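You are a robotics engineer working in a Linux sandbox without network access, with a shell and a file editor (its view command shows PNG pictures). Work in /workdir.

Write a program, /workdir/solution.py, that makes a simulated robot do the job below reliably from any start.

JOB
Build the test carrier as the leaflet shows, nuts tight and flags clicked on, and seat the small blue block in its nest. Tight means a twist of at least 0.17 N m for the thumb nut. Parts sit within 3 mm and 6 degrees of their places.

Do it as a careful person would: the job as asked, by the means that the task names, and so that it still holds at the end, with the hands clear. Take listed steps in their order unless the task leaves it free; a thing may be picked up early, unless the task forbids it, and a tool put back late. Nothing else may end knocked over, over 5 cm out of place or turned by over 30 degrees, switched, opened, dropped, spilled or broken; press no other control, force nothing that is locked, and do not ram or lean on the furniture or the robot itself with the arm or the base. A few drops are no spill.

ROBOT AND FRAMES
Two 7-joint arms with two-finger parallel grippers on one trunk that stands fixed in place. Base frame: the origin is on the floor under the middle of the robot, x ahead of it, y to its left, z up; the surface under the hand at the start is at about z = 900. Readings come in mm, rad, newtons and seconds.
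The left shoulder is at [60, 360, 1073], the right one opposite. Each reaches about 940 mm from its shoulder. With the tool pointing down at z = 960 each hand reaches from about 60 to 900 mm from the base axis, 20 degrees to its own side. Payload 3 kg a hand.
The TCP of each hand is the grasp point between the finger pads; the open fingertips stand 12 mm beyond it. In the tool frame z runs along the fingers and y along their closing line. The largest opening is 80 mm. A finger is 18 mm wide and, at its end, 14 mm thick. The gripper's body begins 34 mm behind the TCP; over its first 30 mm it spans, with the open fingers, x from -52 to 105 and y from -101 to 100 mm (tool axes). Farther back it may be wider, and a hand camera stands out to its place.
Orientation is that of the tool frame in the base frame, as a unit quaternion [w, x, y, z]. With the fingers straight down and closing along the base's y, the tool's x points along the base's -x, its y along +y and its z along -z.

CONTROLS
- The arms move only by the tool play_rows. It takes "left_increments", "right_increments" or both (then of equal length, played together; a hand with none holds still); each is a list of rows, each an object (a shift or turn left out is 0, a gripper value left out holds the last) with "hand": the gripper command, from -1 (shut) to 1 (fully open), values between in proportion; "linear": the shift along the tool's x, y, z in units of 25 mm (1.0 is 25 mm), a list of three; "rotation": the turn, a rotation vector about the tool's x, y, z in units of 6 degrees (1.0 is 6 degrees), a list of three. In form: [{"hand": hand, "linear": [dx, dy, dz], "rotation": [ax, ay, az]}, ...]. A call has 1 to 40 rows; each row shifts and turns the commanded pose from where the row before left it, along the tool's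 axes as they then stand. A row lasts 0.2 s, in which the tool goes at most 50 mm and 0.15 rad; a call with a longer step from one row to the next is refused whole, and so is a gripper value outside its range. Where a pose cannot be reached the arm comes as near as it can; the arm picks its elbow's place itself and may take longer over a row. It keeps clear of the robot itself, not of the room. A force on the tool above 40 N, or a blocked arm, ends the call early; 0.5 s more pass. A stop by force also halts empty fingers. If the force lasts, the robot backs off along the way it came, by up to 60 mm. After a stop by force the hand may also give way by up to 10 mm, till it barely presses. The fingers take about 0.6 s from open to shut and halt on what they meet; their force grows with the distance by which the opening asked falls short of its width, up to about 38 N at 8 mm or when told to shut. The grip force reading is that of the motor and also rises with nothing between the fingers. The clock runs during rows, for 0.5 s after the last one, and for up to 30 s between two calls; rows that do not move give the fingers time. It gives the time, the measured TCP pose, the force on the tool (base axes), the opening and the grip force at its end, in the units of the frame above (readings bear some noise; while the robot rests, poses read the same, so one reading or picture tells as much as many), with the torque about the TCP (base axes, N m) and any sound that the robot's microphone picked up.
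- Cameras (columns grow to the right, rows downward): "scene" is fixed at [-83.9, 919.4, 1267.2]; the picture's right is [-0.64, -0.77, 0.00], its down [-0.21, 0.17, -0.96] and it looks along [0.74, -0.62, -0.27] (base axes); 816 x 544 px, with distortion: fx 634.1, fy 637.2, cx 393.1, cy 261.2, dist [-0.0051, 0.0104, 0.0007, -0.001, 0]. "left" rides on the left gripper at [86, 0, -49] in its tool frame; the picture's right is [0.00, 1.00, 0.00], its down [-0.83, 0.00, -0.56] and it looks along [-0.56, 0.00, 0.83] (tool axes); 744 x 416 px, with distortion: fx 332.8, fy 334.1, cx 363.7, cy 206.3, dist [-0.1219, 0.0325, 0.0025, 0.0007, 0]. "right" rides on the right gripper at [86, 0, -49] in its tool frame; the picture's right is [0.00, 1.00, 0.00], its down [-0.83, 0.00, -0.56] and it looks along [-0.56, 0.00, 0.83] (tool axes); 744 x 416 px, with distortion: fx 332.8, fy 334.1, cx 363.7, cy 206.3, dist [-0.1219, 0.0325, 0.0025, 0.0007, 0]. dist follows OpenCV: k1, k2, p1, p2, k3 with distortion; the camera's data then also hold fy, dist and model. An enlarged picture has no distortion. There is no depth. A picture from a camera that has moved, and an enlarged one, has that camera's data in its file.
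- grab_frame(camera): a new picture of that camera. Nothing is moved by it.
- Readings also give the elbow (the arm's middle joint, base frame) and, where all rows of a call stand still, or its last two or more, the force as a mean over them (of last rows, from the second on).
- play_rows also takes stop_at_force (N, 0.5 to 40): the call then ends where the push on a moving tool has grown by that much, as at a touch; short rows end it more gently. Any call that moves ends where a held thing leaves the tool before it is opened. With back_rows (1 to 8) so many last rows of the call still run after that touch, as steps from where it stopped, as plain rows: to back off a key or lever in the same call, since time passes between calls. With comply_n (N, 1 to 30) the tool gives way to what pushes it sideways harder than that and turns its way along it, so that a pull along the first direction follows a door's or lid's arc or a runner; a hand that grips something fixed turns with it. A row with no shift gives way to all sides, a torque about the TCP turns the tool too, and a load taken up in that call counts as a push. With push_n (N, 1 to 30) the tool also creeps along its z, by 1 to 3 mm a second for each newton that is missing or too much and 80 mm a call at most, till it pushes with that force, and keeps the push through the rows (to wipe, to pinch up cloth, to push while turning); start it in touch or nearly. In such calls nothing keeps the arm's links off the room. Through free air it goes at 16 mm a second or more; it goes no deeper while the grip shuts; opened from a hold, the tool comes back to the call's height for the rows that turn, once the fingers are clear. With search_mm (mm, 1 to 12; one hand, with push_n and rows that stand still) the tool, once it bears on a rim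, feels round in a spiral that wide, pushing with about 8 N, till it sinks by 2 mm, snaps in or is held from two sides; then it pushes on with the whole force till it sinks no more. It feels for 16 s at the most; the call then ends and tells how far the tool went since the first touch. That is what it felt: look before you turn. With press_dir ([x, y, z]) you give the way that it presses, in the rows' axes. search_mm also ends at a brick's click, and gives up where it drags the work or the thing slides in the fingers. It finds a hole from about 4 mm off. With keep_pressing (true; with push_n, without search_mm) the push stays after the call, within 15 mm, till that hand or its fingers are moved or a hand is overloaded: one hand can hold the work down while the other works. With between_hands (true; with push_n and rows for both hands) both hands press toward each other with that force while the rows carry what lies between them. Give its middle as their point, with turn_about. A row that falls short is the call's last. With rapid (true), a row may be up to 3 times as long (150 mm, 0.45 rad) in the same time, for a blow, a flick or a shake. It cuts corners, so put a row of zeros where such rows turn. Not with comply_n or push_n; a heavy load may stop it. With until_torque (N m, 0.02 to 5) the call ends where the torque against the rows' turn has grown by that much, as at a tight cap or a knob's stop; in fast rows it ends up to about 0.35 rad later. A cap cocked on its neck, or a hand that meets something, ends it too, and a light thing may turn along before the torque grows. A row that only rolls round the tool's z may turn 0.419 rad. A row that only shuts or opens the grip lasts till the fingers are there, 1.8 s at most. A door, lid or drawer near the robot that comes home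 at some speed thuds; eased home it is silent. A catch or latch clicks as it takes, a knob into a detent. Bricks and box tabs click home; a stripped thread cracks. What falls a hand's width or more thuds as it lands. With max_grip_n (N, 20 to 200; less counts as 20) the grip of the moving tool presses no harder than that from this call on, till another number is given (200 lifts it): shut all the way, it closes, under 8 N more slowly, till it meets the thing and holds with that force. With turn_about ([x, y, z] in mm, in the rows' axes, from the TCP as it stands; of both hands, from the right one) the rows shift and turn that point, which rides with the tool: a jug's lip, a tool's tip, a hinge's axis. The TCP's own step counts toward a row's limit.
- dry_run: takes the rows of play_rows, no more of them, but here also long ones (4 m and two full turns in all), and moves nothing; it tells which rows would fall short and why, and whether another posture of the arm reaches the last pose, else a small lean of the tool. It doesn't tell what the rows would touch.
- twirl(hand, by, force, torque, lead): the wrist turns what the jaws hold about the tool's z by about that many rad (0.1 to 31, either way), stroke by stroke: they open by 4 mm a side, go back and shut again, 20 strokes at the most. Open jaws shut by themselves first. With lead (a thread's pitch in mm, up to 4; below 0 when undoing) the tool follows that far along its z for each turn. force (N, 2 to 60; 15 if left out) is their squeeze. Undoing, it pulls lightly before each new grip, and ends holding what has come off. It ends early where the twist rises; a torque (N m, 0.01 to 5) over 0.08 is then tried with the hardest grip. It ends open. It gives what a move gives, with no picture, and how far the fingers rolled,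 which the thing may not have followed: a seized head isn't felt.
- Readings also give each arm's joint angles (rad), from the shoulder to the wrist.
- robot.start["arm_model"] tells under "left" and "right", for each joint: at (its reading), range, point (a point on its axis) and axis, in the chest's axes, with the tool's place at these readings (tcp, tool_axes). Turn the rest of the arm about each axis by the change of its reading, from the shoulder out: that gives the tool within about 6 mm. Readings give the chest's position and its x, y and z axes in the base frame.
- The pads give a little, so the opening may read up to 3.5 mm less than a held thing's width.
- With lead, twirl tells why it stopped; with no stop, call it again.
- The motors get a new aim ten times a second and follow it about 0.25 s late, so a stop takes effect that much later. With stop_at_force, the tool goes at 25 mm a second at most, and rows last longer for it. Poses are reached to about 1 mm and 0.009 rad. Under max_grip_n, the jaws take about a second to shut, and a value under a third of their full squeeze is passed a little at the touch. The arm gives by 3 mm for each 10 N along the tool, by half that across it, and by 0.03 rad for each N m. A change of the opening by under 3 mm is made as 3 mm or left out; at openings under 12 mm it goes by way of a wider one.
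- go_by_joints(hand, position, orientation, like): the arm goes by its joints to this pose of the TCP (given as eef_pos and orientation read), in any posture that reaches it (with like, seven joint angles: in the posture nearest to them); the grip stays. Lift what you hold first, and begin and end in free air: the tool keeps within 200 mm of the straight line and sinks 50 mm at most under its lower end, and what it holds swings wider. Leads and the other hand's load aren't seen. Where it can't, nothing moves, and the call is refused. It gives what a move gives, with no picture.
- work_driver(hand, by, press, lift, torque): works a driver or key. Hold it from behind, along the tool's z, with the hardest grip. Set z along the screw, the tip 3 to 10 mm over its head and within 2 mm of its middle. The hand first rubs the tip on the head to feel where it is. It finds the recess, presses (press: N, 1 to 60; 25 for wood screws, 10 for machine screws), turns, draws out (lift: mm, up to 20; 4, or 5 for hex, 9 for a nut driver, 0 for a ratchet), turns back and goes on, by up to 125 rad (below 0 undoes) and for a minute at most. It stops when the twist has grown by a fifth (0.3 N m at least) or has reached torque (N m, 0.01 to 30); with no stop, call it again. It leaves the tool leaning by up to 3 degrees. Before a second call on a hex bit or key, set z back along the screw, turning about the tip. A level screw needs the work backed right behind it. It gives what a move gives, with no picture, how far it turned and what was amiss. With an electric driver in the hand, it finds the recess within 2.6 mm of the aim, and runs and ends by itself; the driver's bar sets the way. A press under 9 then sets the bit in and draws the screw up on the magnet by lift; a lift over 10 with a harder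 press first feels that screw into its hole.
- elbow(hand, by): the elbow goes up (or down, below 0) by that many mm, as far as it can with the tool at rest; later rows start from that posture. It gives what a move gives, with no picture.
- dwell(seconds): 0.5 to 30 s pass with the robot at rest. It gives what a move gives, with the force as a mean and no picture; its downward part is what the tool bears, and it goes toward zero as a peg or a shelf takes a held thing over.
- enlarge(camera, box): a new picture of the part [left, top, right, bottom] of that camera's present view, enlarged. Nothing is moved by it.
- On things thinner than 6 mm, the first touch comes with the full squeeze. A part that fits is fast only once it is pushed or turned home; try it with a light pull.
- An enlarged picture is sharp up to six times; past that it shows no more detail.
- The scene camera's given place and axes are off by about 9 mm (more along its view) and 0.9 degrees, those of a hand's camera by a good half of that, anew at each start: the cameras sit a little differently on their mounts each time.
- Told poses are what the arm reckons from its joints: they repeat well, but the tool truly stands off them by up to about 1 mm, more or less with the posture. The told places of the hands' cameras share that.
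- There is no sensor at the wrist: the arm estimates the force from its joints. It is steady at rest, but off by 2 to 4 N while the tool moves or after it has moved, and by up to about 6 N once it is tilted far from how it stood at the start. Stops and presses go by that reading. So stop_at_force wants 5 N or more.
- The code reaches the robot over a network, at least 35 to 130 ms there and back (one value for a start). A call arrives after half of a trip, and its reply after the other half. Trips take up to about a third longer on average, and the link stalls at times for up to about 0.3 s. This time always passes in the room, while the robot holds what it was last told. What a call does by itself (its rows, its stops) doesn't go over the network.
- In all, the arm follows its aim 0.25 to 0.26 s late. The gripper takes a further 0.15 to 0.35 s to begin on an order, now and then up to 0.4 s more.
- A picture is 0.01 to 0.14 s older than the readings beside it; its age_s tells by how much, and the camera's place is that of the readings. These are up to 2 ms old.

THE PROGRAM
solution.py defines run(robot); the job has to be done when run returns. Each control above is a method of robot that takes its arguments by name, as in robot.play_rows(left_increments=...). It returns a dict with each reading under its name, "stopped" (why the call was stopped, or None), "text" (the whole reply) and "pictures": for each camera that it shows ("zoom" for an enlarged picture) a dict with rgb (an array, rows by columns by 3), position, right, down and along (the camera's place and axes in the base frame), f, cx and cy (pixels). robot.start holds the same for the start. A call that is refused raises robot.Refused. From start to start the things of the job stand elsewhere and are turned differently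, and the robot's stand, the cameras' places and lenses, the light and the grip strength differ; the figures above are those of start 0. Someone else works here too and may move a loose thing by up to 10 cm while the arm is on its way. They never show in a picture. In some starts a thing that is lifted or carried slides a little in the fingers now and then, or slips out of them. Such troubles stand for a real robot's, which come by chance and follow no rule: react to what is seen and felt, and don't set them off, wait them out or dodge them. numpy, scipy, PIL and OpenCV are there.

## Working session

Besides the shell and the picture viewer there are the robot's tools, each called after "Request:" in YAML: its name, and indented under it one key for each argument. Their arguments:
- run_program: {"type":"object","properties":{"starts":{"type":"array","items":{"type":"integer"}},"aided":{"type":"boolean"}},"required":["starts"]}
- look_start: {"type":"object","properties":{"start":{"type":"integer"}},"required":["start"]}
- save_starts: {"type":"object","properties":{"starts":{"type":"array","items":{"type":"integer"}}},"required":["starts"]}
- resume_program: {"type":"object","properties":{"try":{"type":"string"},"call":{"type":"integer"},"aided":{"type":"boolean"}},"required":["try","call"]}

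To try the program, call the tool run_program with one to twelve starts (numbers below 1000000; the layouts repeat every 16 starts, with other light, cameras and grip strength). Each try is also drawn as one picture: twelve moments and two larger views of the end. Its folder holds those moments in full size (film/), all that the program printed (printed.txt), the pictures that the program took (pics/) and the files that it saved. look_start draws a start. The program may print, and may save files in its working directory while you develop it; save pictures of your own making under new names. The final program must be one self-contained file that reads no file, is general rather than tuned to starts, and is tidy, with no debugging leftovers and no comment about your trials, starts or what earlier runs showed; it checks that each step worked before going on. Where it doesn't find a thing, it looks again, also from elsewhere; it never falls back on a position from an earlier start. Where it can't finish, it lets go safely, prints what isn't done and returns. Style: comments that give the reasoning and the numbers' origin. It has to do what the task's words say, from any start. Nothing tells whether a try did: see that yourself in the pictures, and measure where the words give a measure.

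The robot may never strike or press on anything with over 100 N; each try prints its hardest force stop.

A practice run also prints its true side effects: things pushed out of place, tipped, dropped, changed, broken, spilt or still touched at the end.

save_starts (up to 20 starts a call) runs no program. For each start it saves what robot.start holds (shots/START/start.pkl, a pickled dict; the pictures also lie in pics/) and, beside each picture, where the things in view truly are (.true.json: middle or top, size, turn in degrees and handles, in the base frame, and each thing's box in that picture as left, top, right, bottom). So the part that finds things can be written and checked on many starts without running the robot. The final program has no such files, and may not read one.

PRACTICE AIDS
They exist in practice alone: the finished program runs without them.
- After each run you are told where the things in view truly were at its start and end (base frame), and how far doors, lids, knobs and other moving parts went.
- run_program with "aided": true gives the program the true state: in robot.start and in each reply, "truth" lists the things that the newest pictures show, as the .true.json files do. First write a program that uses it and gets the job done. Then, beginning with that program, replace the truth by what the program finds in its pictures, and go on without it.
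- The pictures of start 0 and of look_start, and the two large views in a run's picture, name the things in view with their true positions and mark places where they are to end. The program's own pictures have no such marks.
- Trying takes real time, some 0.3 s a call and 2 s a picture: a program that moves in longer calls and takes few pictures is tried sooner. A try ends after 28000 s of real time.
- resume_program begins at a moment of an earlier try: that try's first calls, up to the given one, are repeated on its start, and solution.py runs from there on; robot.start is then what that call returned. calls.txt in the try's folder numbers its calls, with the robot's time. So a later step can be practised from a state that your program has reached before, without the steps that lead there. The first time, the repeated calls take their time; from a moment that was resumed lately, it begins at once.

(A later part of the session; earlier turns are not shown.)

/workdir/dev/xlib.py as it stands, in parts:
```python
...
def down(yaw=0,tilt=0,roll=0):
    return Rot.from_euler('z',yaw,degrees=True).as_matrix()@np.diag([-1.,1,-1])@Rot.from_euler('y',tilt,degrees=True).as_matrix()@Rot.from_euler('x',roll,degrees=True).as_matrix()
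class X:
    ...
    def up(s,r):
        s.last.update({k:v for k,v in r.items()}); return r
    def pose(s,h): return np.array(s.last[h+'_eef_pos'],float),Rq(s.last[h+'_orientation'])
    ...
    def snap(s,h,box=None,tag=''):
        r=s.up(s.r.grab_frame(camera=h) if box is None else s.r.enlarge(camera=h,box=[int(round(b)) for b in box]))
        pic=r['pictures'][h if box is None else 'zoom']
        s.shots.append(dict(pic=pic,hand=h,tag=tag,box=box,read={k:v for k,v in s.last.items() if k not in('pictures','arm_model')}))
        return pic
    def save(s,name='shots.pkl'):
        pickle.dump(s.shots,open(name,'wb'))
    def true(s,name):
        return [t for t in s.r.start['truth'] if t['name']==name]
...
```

```bash
cd /workdir; sed -n 46,75p runs/008_start0/printed.txt | cut -c1-230 | grep -v -E '^(right_|chest|left joints|elbow|stops so)'; grep -i -E 'click|sound|crack|heard' -r runs/*/printed.txt | cut -c1-200 | head
```

```text
mv left [645.2 210.3 995. ] err [ 0.  -0.3 -0.2] [-0.01  0.11  0.25] F [-1.0, 2.3, 1.7] T [-0.03, -0.17, 0.31] w 14.0 38.2 None t 240.7 ['stops so far: 2, the hardest at 40 N']
mv left [645.2 210.3 968. ] err [-0.7 -0.   6.8] [-0.24  0.09 -0.33] F [-2.4, -0.6, 3.9] T [0.17, -0.11, 0.14] w 14.0 37.8 stopped in row 9 (left hand): the force on the tool changed by as much as was asked; the commanded pose now
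_elbow: [-23.9, -395.1, 1387.1]
stopped in row 9 (left hand): the force on the tool changed by as much as was asked; the commanded pose now lies on the row's line, as far along as the tool got
  truth [('sensor flag', [644.0, 210.0, 960.0], 135.0, 0), ('sensor flag', [702.0, -47.0, 913.0], -103.0, 0)]
mv left [645.2 210.3 968. ] err [-0.5 -0.2  6.8] [-0.14  0.21  0.14] F [-4.7, 0.4, 3.7] T [0.06, -0.12, 0.16] w 14.0 37.9 stopped in row 3 (left hand): the force on the tool changed by as much as was asked; the commanded pose now 
stopped in row 3 (left hand): the force on the tool changed by as much as was asked; the commanded pose now lies on the row's line, as far along as the tool got
  truth [('sensor flag', [645.0, 210.0, 960.0], 135.0, 0), ('sensor flag', [702.0, -47.0, 913.0], -103.0, 0)]
mv left [645.2 210.3 968. ] err [-1.  -0.3  5.9] [ 0.27 -0.31  0.01] F [-10.6, -0.5, 14.9] T [0.12, -0.05, 0.07] w 14.0 38.1 None t 245.8 ['stops so far: 2, the hardest at 40 N']
wrist_torque: [-0.05, 0.0, 0.02]
  truth [('sensor flag', [644.0, 210.0, 959.0], 135.0, 0), ('sensor flag', [702.0, -47.0, 913.0], -103.0, 0)]
pull 247.1 [644.3, 210.0, 973.9] yaw 14.0 [-10.0, -0.6, 13.6] [0.11, -0.06, 0.07] 14.0 0.513  [] 5.0
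pull 248.2 [644.3, 210.0, 973.9] yaw 14.0 [-9.3, -0.7, 11.9] [0.1, -0.06, 0.07] 14.0 0.513  [] 4.8
```

```bash
cd /workdir; cat > dev/e7.py <<'EOF'
def run(robot):
    x=X(robot)
    cmd={h:x.pose(h) for h in ('left','right')}
    def both(T,hand=None):
        rows={}
        n=max(len(x.rows(h,*T[h],step=45,frm=cmd[h])) for h in T)
        for h in T:
            p0,R0=cmd[h]; p,R=np.array(T[h][0],float),T[h][1]
            w=Rot.from_matrix(R0.T@R).as_rotvec()
            rows[h+'_increments']=[{'linear':list((R0@Rot.from_rotvec(w*i/n).as_matrix()).T@(p-p0)/n/25),'rotation':list(np.degrees(w)/n/6)} for i in range(n)]+[{},{}]
            cmd[h]=(p,R)
        r=x.up(robot.play_rows(**rows))
        print(r['clock'],r['stopped'],[np.round(x.pose(h)[0]-cmd[h][0],1) for h in T])
    both({h:([*cmd[h][0][:2],max(1240,cmd[h][0][2])],cmd[h][1]) for h in cmd})
    for px,pz,tilt,yl,yr in ((470,1240,12,290,-130),(470,1240,12,110,-300),(620,1220,5,110,-300),(620,1220,5,260,-130)):
        both({'left':([px,yl,pz],down(0,tilt)),'right':([px,yr,pz],down(0,tilt))})
        for h in cmd: x.snap(h,tag='survey')
    for h in cmd: x.snap(h,[110,270,634,416],'fingers')
    for s in x.shots: s['read'].pop('truth',None)
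    x.save()
EOF
cat dev/xlib.py dev/e7.py > solution.py
```

```text
(no output)
```

Request:
save_starts:
  starts: [16,17,31]

```text
shots/16: start.pkl, pics/000_scene.true.json, pics/000_right.true.json, pics/000_left.true.json
shots/17: start.pkl, pics/000_scene.true.json, pics/000_right.true.json, pics/000_left.true.json
shots/31: start.pkl, pics/000_scene.true.json, pics/000_right.true.json, pics/000_left.true.json
```

Request:
run_program:
  starts: [0,8,13,15]

```text
start 0: the program ran to its end; ended at 9 s after 15 calls; force stops 0; side effects: none; picture: runs/010_start0/film.png
truly, at the start (base frame, mm): belt jig middle [684.0, 220.0, 935.0], turned -76.0 degrees; belt bracket middle [575.0, 375.0, 915.0], turned -2.0 degrees; carrier puck middle [658.0, 63.0, 912.0], turned -174.0 degrees; spacer middle [551.0, 23.0, 908.0], turned -44.0 degrees; washer middle [535.0, 169.0, 914.0], turned -91.0 degrees; spacer middle [553.0, 226.0, 908.0], turned 94.0 degrees; washer middle [533.0, 115.0, 914.0], turned -91.0 degrees; small block middle [942.0, 119.0, 922.0], turned -138.0 degrees; thumb nut middle [557.0, -66.0, 913.0], turned -30.0 degrees; sensor flag middle [649.0, -32.0, 913.0], turned 125.0 degrees; thumb nut middle [654.0, -153.0, 913.0], turned 57.0 degrees; sensor flag middle [702.0, -47.0, 913.0], turned -103.0 degrees; parts rest middle [575.0, 375.0, 906.0], turned -2.0 degrees; plastic cup middle [800.0, 370.0, 938.0], turned -90.0 degrees; parts rest middle [534.0, 142.0, 906.0], turned -1.0 degrees; plastic cup middle [810.0, 250.0, 938.0], turned -90.0 degrees
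truly, at the end (base frame, mm): belt jig middle [684.0, 220.0, 935.0], turned -76.0 degrees; belt bracket middle [575.0, 375.0, 915.0], turned -2.0 degrees; carrier puck middle [658.0, 63.0, 912.0], turned -174.0 degrees; spacer middle [551.0, 23.0, 908.0], turned -44.0 degrees; washer middle [535.0, 169.0, 914.0], turned -91.0 degrees; spacer middle [553.0, 226.0, 908.0], turned 94.0 degrees; washer middle [533.0, 115.0, 914.0], turned -91.0 degrees; small block middle [942.0, 119.0, 922.0], turned -138.0 degrees; thumb nut middle [557.0, -66.0, 913.0], turned -30.0 degrees; sensor flag middle [649.0, -32.0, 913.0], turned 125.0 degrees; thumb nut middle [654.0, -153.0, 913.0], turned 57.0 degrees; sensor flag middle [702.0, -47.0, 913.0], turned -103.0 degrees; parts rest middle [575.0, 375.0, 906.0], turned -2.0 degrees; plastic cup middle [810.0, 250.0, 938.0], turned -90.0 degrees; parts rest middle [534.0, 142.0, 906.0], turned -1.0 degrees; plastic cup middle [800.0, 370.0, 938.0], turned -90.0 degrees
1.2 None [array([ 0. , -0.1, -0.1]), array([-0.1,  0. ,  0. ])]
2.8 None [array([ 0.5,  0.2, -0.1]), array([-0.1, -0.3,  0.3])]
4.7 None [array([-0.4,  0.1, -0.3]), array([-0.1, -1.1,  0.1])]
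6.6 None [array([-0.2,  0.3, -0.1]), array([0. , 0.2, 0.3])]
8.6 None [array([0.3, 0.4, 0.1]), array([-0.1, -0.5, -0.3])]

start 8: the program ran to its end; ended at 10 s after 15 calls; force stops 0; side effects: none; picture: runs/010_start8/film.png
truly, at the start (base frame, mm): belt jig middle [618.0, 201.0, 935.0], turned -84.0 degrees; belt bracket middle [684.0, 345.0, 915.0], turned -28.0 degrees; carrier puck middle [665.0, 45.0, 912.0], turned -90.0 degrees; spacer middle [593.0, 365.0, 908.0], turned -102.0 degrees; washer middle [512.0, 280.0, 914.0], turned -75.0 degrees; spacer middle [522.0, 112.0, 908.0], turned -139.0 degrees; washer middle [526.0, 228.0, 914.0], turned -75.0 degrees; small block middle [727.0, 186.0, 922.0], turned -4.0 degrees; thumb nut middle [796.0, 130.0, 913.0], turned -113.0 degrees; sensor flag middle [539.0, 68.0, 913.0], turned 152.0 degrees; thumb nut middle [710.0, 245.0, 913.0], turned -112.0 degrees; sensor flag middle [676.0, -158.0, 913.0], turned -72.0 degrees; parts rest middle [519.0, 254.0, 906.0], turned 15.0 degrees; carrier leaflet middle [615.0, 643.0, 1033.0], turned -84.0 degrees; parts rest middle [684.0, 345.0, 906.0], turned -28.0 degrees; plastic cup middle [810.0, 250.0, 938.0], turned -90.0 degrees
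truly, at the end (base frame, mm): belt jig middle [618.0, 201.0, 935.0], turned -84.0 degrees; belt bracket middle [684.0, 345.0, 915.0], turned -28.0 degrees; carrier puck middle [665.0, 45.0, 912.0], turned -90.0 degrees; spacer middle [593.0, 365.0, 908.0], turned -102.0 degrees; washer middle [512.0, 280.0, 914.0], turned -75.0 degrees; spacer middle [522.0, 112.0, 908.0], turned -139.0 degrees; washer middle [526.0, 228.0, 914.0], turned -75.0 degrees; small block middle [727.0, 186.0, 922.0], turned -4.0 degrees; thumb nut middle [796.0, 130.0, 913.0], turned -113.0 degrees; sensor flag middle [539.0, 68.0, 913.0], turned 152.0 degrees; thumb nut middle [710.0, 245.0, 913.0], turned -112.0 degrees; sensor flag middle [676.0, -158.0, 913.0], turned -72.0 degrees; parts rest middle [519.0, 254.0, 906.0], turned 15.0 degrees; parts rest middle [684.0, 345.0, 906.0], turned -28.0 degrees; plastic cup middle [810.0, 250.0, 938.0], turned -90.0 degrees; plastic cup middle [800.0, 370.0, 938.0], turned -90.0 degrees
1.4 None [array([-0.4,  0.3, -0.1]), array([0.1, 0. , 0.2])]
3.2 None [array([-0.4,  0. , -0.2]), array([ 0. ,  0.3, -0.6])]
5.3 None [array([-0.5, -0.3,  0.1]), array([-0.6,  0. , -0.1])]
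7.3 None [array([-0.4,  0.5, -0.3]), array([-0.6,  0. , -0.1])]
9.4 None [array([-0.3, -0.3,  0. ]), array([-0.3,  0.5,  0. ])]

start 13: the program ran to its end; ended at 10 s after 15 calls; force stops 0; side effects: none; picture: runs/010_start13/film.png
truly, at the start (base frame, mm): belt jig middle [551.0, 84.0, 935.0], turned 12.0 degrees; belt bracket middle [492.0, 197.0, 915.0], turned -14.0 degrees; carrier puck middle [506.0, -190.0, 912.0], turned 101.0 degrees; spacer middle [505.0, -37.0, 908.0], turned -165.0 degrees; washer middle [423.0, 76.0, 914.0], turned -103.0 degrees; spacer middle [709.0, -13.0, 908.0], turned 4.0 degrees; washer middle [412.0, 23.0, 914.0], turned -103.0 degrees; small block middle [802.0, 50.0, 922.0], turned 18.0 degrees; thumb nut middle [775.0, -248.0, 913.0], turned -105.0 degrees; sensor flag middle [763.0, -57.0, 913.0], turned -167.0 degrees; thumb nut middle [631.0, -128.0, 913.0], turned 0.0 degrees; sensor flag middle [408.0, -151.0, 913.0], turned -37.0 degrees; parts rest middle [492.0, 197.0, 906.0], turned -14.0 degrees; plastic cup middle [700.0, 220.0, 938.0], turned -90.0 degrees; plastic cup middle [710.0, 100.0, 938.0], turned -90.0 degrees; parts rest middle [418.0, 49.0, 906.0], turned -13.0 degrees
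truly, at the end (base frame, mm): belt jig middle [551.0, 84.0, 935.0], turned 12.0 degrees; belt bracket middle [492.0, 197.0, 915.0], turned -14.0 degrees; carrier puck middle [506.0, -190.0, 912.0], turned 101.0 degrees; spacer middle [505.0, -37.0, 908.0], turned -165.0 degrees; washer middle [423.0, 76.0, 914.0], turned -103.0 degrees; spacer middle [709.0, -13.0, 908.0], turned 4.0 degrees; washer middle [412.0, 23.0, 914.0], turned -103.0 degrees; small block middle [802.0, 50.0, 922.0], turned 18.0 degrees; thumb nut middle [775.0, -248.0, 913.0], turned -105.0 degrees; sensor flag middle [763.0, -57.0, 913.0], turned -167.0 degrees; thumb nut middle [631.0, -128.0, 913.0], turned 0.0 degrees; sensor flag middle [408.0, -151.0, 913.0], turned -37.0 degrees; plastic cup middle [700.0, 220.0, 938.0], turned -90.0 degrees; spirit measure middle [710.0, 330.0, 944.0], turned -90.0 degrees; sugar syrup pump middle [922.0, 200.0, 1115.0], slid to -0.0 (shut 0.0, open 13.0); plastic cup middle [710.0, 100.0, 938.0], turned -90.0 degrees
truly, parts that move: sugar syrup pump slides from 0 (shut) to 13 (open) mm: -0 at the start, -0 to -0 on the way, -0 at the end
1.6 None [array([-0.2, -0.2,  0.3]), array([-0.3, -0.1, -0.5])]
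3.5 None [array([0.5, 0.4, 0.5]), array([ 0.1, -0.2, -0.5])]
5.6 None [array([ 0.1, -0.1,  0.3]), array([ 0.4,  0. , -0.3])]
7.7 None [array([ 0.3, -0.1,  0. ]), array([ 0. , -0.1, -0.3])]
9.8 None [array([ 0.2,  0.3, -0.4]), array([-0.4,  0.2, -0.1])]

start 15: the program ran to its end; ended at 10 s after 15 calls; force stops 0; side effects: none; picture: runs/010_start15/film.png
truly, at the start (base frame, mm): belt jig middle [623.0, 32.0, 935.0], turned -100.0 degrees; belt bracket middle [561.0, 160.0, 915.0], turned -14.0 degrees; carrier puck middle [706.0, -183.0, 912.0], turned -153.0 degrees; spacer middle [867.0, -71.0, 908.0], turned -64.0 degrees; washer middle [527.0, 31.0, 914.0], turned -106.0 degrees; spacer middle [547.0, -78.0, 908.0], turned -4.0 degrees; washer middle [513.0, -21.0, 914.0], turned -106.0 degrees; small block middle [769.0, -61.0, 922.0], turned 68.0 degrees; thumb nut middle [501.0, -179.0, 913.0], turned -165.0 degrees; sensor flag middle [732.0, 87.0, 913.0], turned 70.0 degrees; thumb nut middle [572.0, -144.0, 913.0], turned 106.0 degrees; sensor flag middle [605.0, -309.0, 913.0], turned 57.0 degrees; carrier leaflet middle [624.0, 427.0, 1033.0], turned -87.0 degrees; parts rest middle [561.0, 160.0, 906.0], turned -14.0 degrees; plastic cup middle [800.0, 170.0, 938.0], turned -90.0 degrees; spirit measure middle [810.0, 280.0, 944.0], turned -90.0 degrees
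truly, at the end (base frame, mm): belt jig middle [623.0, 32.0, 935.0], turned -100.0 degrees; belt bracket middle [561.0, 160.0, 915.0], turned -14.0 degrees; carrier puck middle [706.0, -183.0, 912.0], turned -153.0 degrees; spacer middle [867.0, -71.0, 908.0], turned -64.0 degrees; washer middle [527.0, 31.0, 914.0], turned -106.0 degrees; spacer middle [547.0, -78.0, 908.0], turned -4.0 degrees; washer middle [513.0, -21.0, 914.0], turned -106.0 degrees; small block middle [769.0, -61.0, 922.0], turned 68.0 degrees; thumb nut middle [501.0, -179.0, 913.0], turned -165.0 degrees; sensor flag middle [732.0, 87.0, 913.0], turned 70.0 degrees; thumb nut middle [572.0, -144.0, 913.0], turned 106.0 degrees; sensor flag middle [605.0, -309.0, 913.0], turned 57.0 degrees; carrier leaflet middle [624.0, 427.0, 1033.0], turned -87.0 degrees; parts rest middle [561.0, 160.0, 906.0], turned -14.0 degrees; spirit measure middle [810.0, 280.0, 944.0], turned -90.0 degrees; plastic cup middle [800.0, 170.0, 938.0], turned -90.0 degrees
1.2 None [array([ 0. ,  0.1, -0.4]), array([0. , 0.1, 0.4])]
3.1 None [array([ 0.2,  0.4, -0.2]), array([-0.3,  0. , -0.3])]
5.2 None [array([-0.4,  0.3, -0.1]), array([-0.1,  0. , -0.3])]
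7.3 None [array([-0.6,  0.2,  0. ]), array([-0.1, -0.3,  0.1])]
9.4 None [array([-0.3,  0.9,  0.2]), array([0. , 0.1, 0.3])]
```

```bash
cd /workdir; ls runs; for s in 0 16 1 17 15 31; do python3 -c "
import json,pickle
d=pickle.load(open('shots/$s/start.pkl','rb'))
print($s,d['left_eef_pos'],[(t['name'],t['centre']) for t in json.load(open('shots/$s/pics/000_left.true.json'))['things'] if t['name'] in('belt jig','small block','plastic cup')])"; done
```

```text
002_start0
003_start0
004_start0
005_start0
006_start0
007_start0
008_start0
010_start0
010_start13
010_start15
010_start8
0 [591.9, 307.9, 1233.5] [('belt jig', [684.0, 220.0, 935.0]), ('small block', [942.0, 119.0, 922.0]), ('plastic cup', [800.0, 370.0, 938.0]), ('plastic cup', [810.0, 250.0, 938.0])]
16 [522.1, 289.0, 1159.6] [('belt jig', [684.0, 220.0, 935.0]), ('small block', [942.0, 119.0, 922.0]), ('plastic cup', [800.0, 370.0, 938.0]), ('plastic cup', [810.0, 250.0, 938.0])]
1 [558.8, 266.8, 1218.2] [('belt jig', [638.0, 48.0, 935.0]), ('small block', [892.0, 7.0, 922.0]), ('plastic cup', [800.0, 220.0, 938.0])]
17 [534.6, 231.3, 1172.7] [('belt jig', [638.0, 48.0, 935.0]), ('small block', [892.0, 7.0, 922.0]), ('plastic cup', [800.0, 220.0, 938.0])]
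15 [623.1, 235.7, 1221.0] [('belt jig', [623.0, 32.0, 935.0]), ('small block', [769.0, -61.0, 922.0]), ('plastic cup', [800.0, 170.0, 938.0])]
31 [656.2, 237.4, 1209.1] [('belt jig', [623.0, 32.0, 935.0]), ('small block', [769.0, -61.0, 922.0]), ('plastic cup', [800.0, 170.0, 938.0])]
```

```bash
cd /workdir; ls; ls dev runs; cat dev/xlib.py; cat dev/e7.py
```

```text
dev
lay.py
pics
runs
shots
solution.py
start0
dev:
cal0_cam.npy
cal0_mix.npy
cal0_tool.npy
e1.py
e2.py
e3.py
e4.py
e5.py
e6.py
e7.py
g1.py
g2.py
g3.py
g4.py
mont.py
vis0.py
xlib.py

runs:
002_start0
003_start0
004_start0
005_start0
006_start0
007_start0
008_start0
010_start0
010_start13
010_start15
010_start8
import time, pickle
import numpy as np, cv2
from scipy.spatial.transform import Rotation as Rot
def Rq(q): return Rot.from_quat([q[1],q[2],q[3],q[0]]).as_matrix()
def down(yaw=0,tilt=0,roll=0):
    return Rot.from_euler('z',yaw,degrees=True).as_matrix()@np.diag([-1.,1,-1])@Rot.from_euler('y',tilt,degrees=True).as_matrix()@Rot.from_euler('x',roll,degrees=True).as_matrix()
class X:
    def __init__(s,robot):
        s.r=robot; s.last=dict(robot.start); s.shots=[]
    def up(s,r):
        s.last.update({k:v for k,v in r.items()}); return r
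    def pose(s,h): return np.array(s.last[h+'_eef_pos'],float),Rq(s.last[h+'_orientation'])
    def rows(s,h,p,R,step=40,rs=0.13,frm=None):
        p0,R0=frm or s.pose(h); p=np.array(p,float)
        rv=Rot.from_matrix(R0.T@R).as_rotvec()
        n=int(max(1,np.ceil(np.linalg.norm(p-p0)/step),np.ceil(np.linalg.norm(rv)/rs)))
        out=[]
        for i in range(n):
            Ri=R0@Rot.from_rotvec(rv*i/n).as_matrix()
            out.append({'linear':list(Ri.T@(p-p0)/n/25),'rotation':list(np.degrees(rv)/n/6)})
        return out
    def play(s,h,rows,**k):
        t=time.time()
        r=s.up(s.r.play_rows(**{h+'_increments':rows},**k)); s.dt=time.time()-t
        return r
    def go(s,h,p,R,step=40,rs=0.13,say=True,**k):
        r=s.play(h,s.rows(h,p,R,step,rs),**k)
        q,Q=s.pose(h)
        if say: print('go',h,np.round(p,1),'err',np.round(q-p,1),np.round(np.degrees(Rot.from_matrix(Q@R.T).as_rotvec()),2),'F',r[h+'_ft_force'],'w',r[h+'_width'],r['stopped'],'t',r['clock'],round(s.dt,1),list(r.get('pictures',{})))
        return r
    def grip(s,h,w,n=1,**k):
        r=s.play(h,[{'hand':w/40-1}]*n,**k)
        print('grip',h,w,'->',r[h+'_width'],r[h+'_finger_force'],'F',r[h+'_ft_force'],r['stopped'],r['clock'])
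        return r
    def snap(s,h,box=None,tag=''):
        r=s.up(s.r.grab_frame(camera=h) if box is None else s.r.enlarge(camera=h,box=[int(round(b)) for b in box]))
        pic=r['pictures'][h if box is None else 'zoom']
        s.shots.append(dict(pic=pic,hand=h,tag=tag,box=box,read={k:v for k,v in s.last.items() if k not in('pictures','arm_model')}))
        return pic
    def save(s,name='shots.pkl'):
        pickle.dump(s.shots,open(name,'wb'))
    def true(s,name):
        return [t for t in s.r.start['truth'] if t['name']==name]
    def dwell(s,t=0.5): return s.up(s.r.dwell(seconds=t))
    def aim(s,h,P,yaw,tilt,d,off=0):
        R=down(yaw,tilt)
        a=np.radians(34+off)
        c=np.array(P,float)-d*(R@np.array([-np.sin(a),0,np.cos(a)]))
        s.go(h,c-R@np.array([86,0,-49.]),R); s.dwell(1.0)
    def zoomat(s,h,P,half,tag=''):
        p,R=s.pose(h); v=R.T@(np.array(P,float)-p)-np.array([86,0,-49.])
        X=np.array([v[1],v@[-.83,0,-.56],v@[-.56,0,.83]]); u=X[:2]/X[2]; u=u*(1-.12*u@u+.03*(u@u)**2)
        c=u*333+[364,206]; r=half/X[2]*333
        return s.snap(h,[max(0,c[0]-r*1.78),max(0,c[1]-r),min(744,c[0]+r*1.78),min(416,c[1]+r)],tag)
    def tell(s,*names,cam='left'):
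        r=s.up(s.r.grab_frame(camera=cam))
        print('  truth',[(t['name'],t['centre'],t['yaw'],t['tilt']) for t in r.get('truth',[]) if any(n in t['name'] for n in names)])
    def extra(s,r):
        skip=('clock','left_','right_','chest','left joints','right joints')
        return [l for l in r['text'].split('\n') if not l.startswith(skip)]
    def mv(s,h,p,R,step=40,hand=None,settle=2,**k):
        rows=s.rows(h,p,R,step,0.14)+[{}]*settle
        if hand is not None: rows[0]['hand']=hand/40-1
        r=s.play(h,rows,**k); q,Q=s.pose(h)
        print('mv',h,np.round(p,1),'err',np.round(q-p,1),np.round(np.degrees(Rot.from_matrix(Q@R.T).as_rotvec()),2),'F',r[h+'_ft_force'],'T',r[h+'_wrist_torque'],'w',r[h+'_width'],r[h+'_finger_force'],r['stopped'],'t',r['clock'],s.extra(r))
        return r
    def pick(s,h,p,R,w,H=1040):
        p=np.array(p,float)
        s.mv(h,[p[0],p[1],H],R,hand=w); s.mv(h,p+[0,0,20],R,25); s.mv(h,p,R,10)
        s.grip(h,0); s.mv(h,[p[0],p[1],H],R,20)
        s.snap(h,[364-150,416-168,364+150,416],'held')
    def put(s,h,xy,z0,z1,R,w,H=1040,f=8):
        s.mv(h,[*xy,H],R); s.mv(h,[*xy,z0],R,20)
        s.snap(h,[364-150,416-168,364+150,416],'over')
        s.mv(h,[*xy,z1],R,5,settle=0,stop_at_force=f)
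        s.snap(h,[364-150,416-168,364+150,416],'in')
        if w is not None:
            s.grip(h,w); s.mv(h,[*s.pose(h)[0][:2],H],R,25)
def run(robot):
    x=X(robot)
    cmd={h:x.pose(h) for h in ('left','right')}
    def both(T,hand=None):
        rows={}
        n=max(len(x.rows(h,*T[h],step=45,frm=cmd[h])) for h in T)
        for h in T:
            p0,R0=cmd[h]; p,R=np.array(T[h][0],float),T[h][1]
            w=Rot.from_matrix(R0.T@R).as_rotvec()
            rows[h+'_increments']=[{'linear':list((R0@Rot.from_rotvec(w*i/n).as_matrix()).T@(p-p0)/n/25),'rotation':list(np.degrees(w)/n/6)} for i in range(n)]+[{},{}]
            cmd[h]=(p,R)
        r=x.up(robot.play_rows(**rows))
        print(r['clock'],r['stopped'],[np.round(x.pose(h)[0]-cmd[h][0],1) for h in T])
    both({h:([*cmd[h][0][:2],max(1240,cmd[h][0][2])],cmd[h][1]) for h in cmd})
    for px,pz,tilt,yl,yr in ((470,1240,12,290,-130),(470,1240,12,110,-300),(620,1220,5,110,-300),(620,1220,5,260,-130)):
        both({'left':([px,yl,pz],down(0,tilt)),'right':([px,yr,pz],down(0,tilt))})
        for h in cmd: x.snap(h,tag='survey')
    for h in cmd: x.snap(h,[110,270,634,416],'fingers')
    for s in x.shots: s['read'].pop('truth',None)
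    x.save()
```

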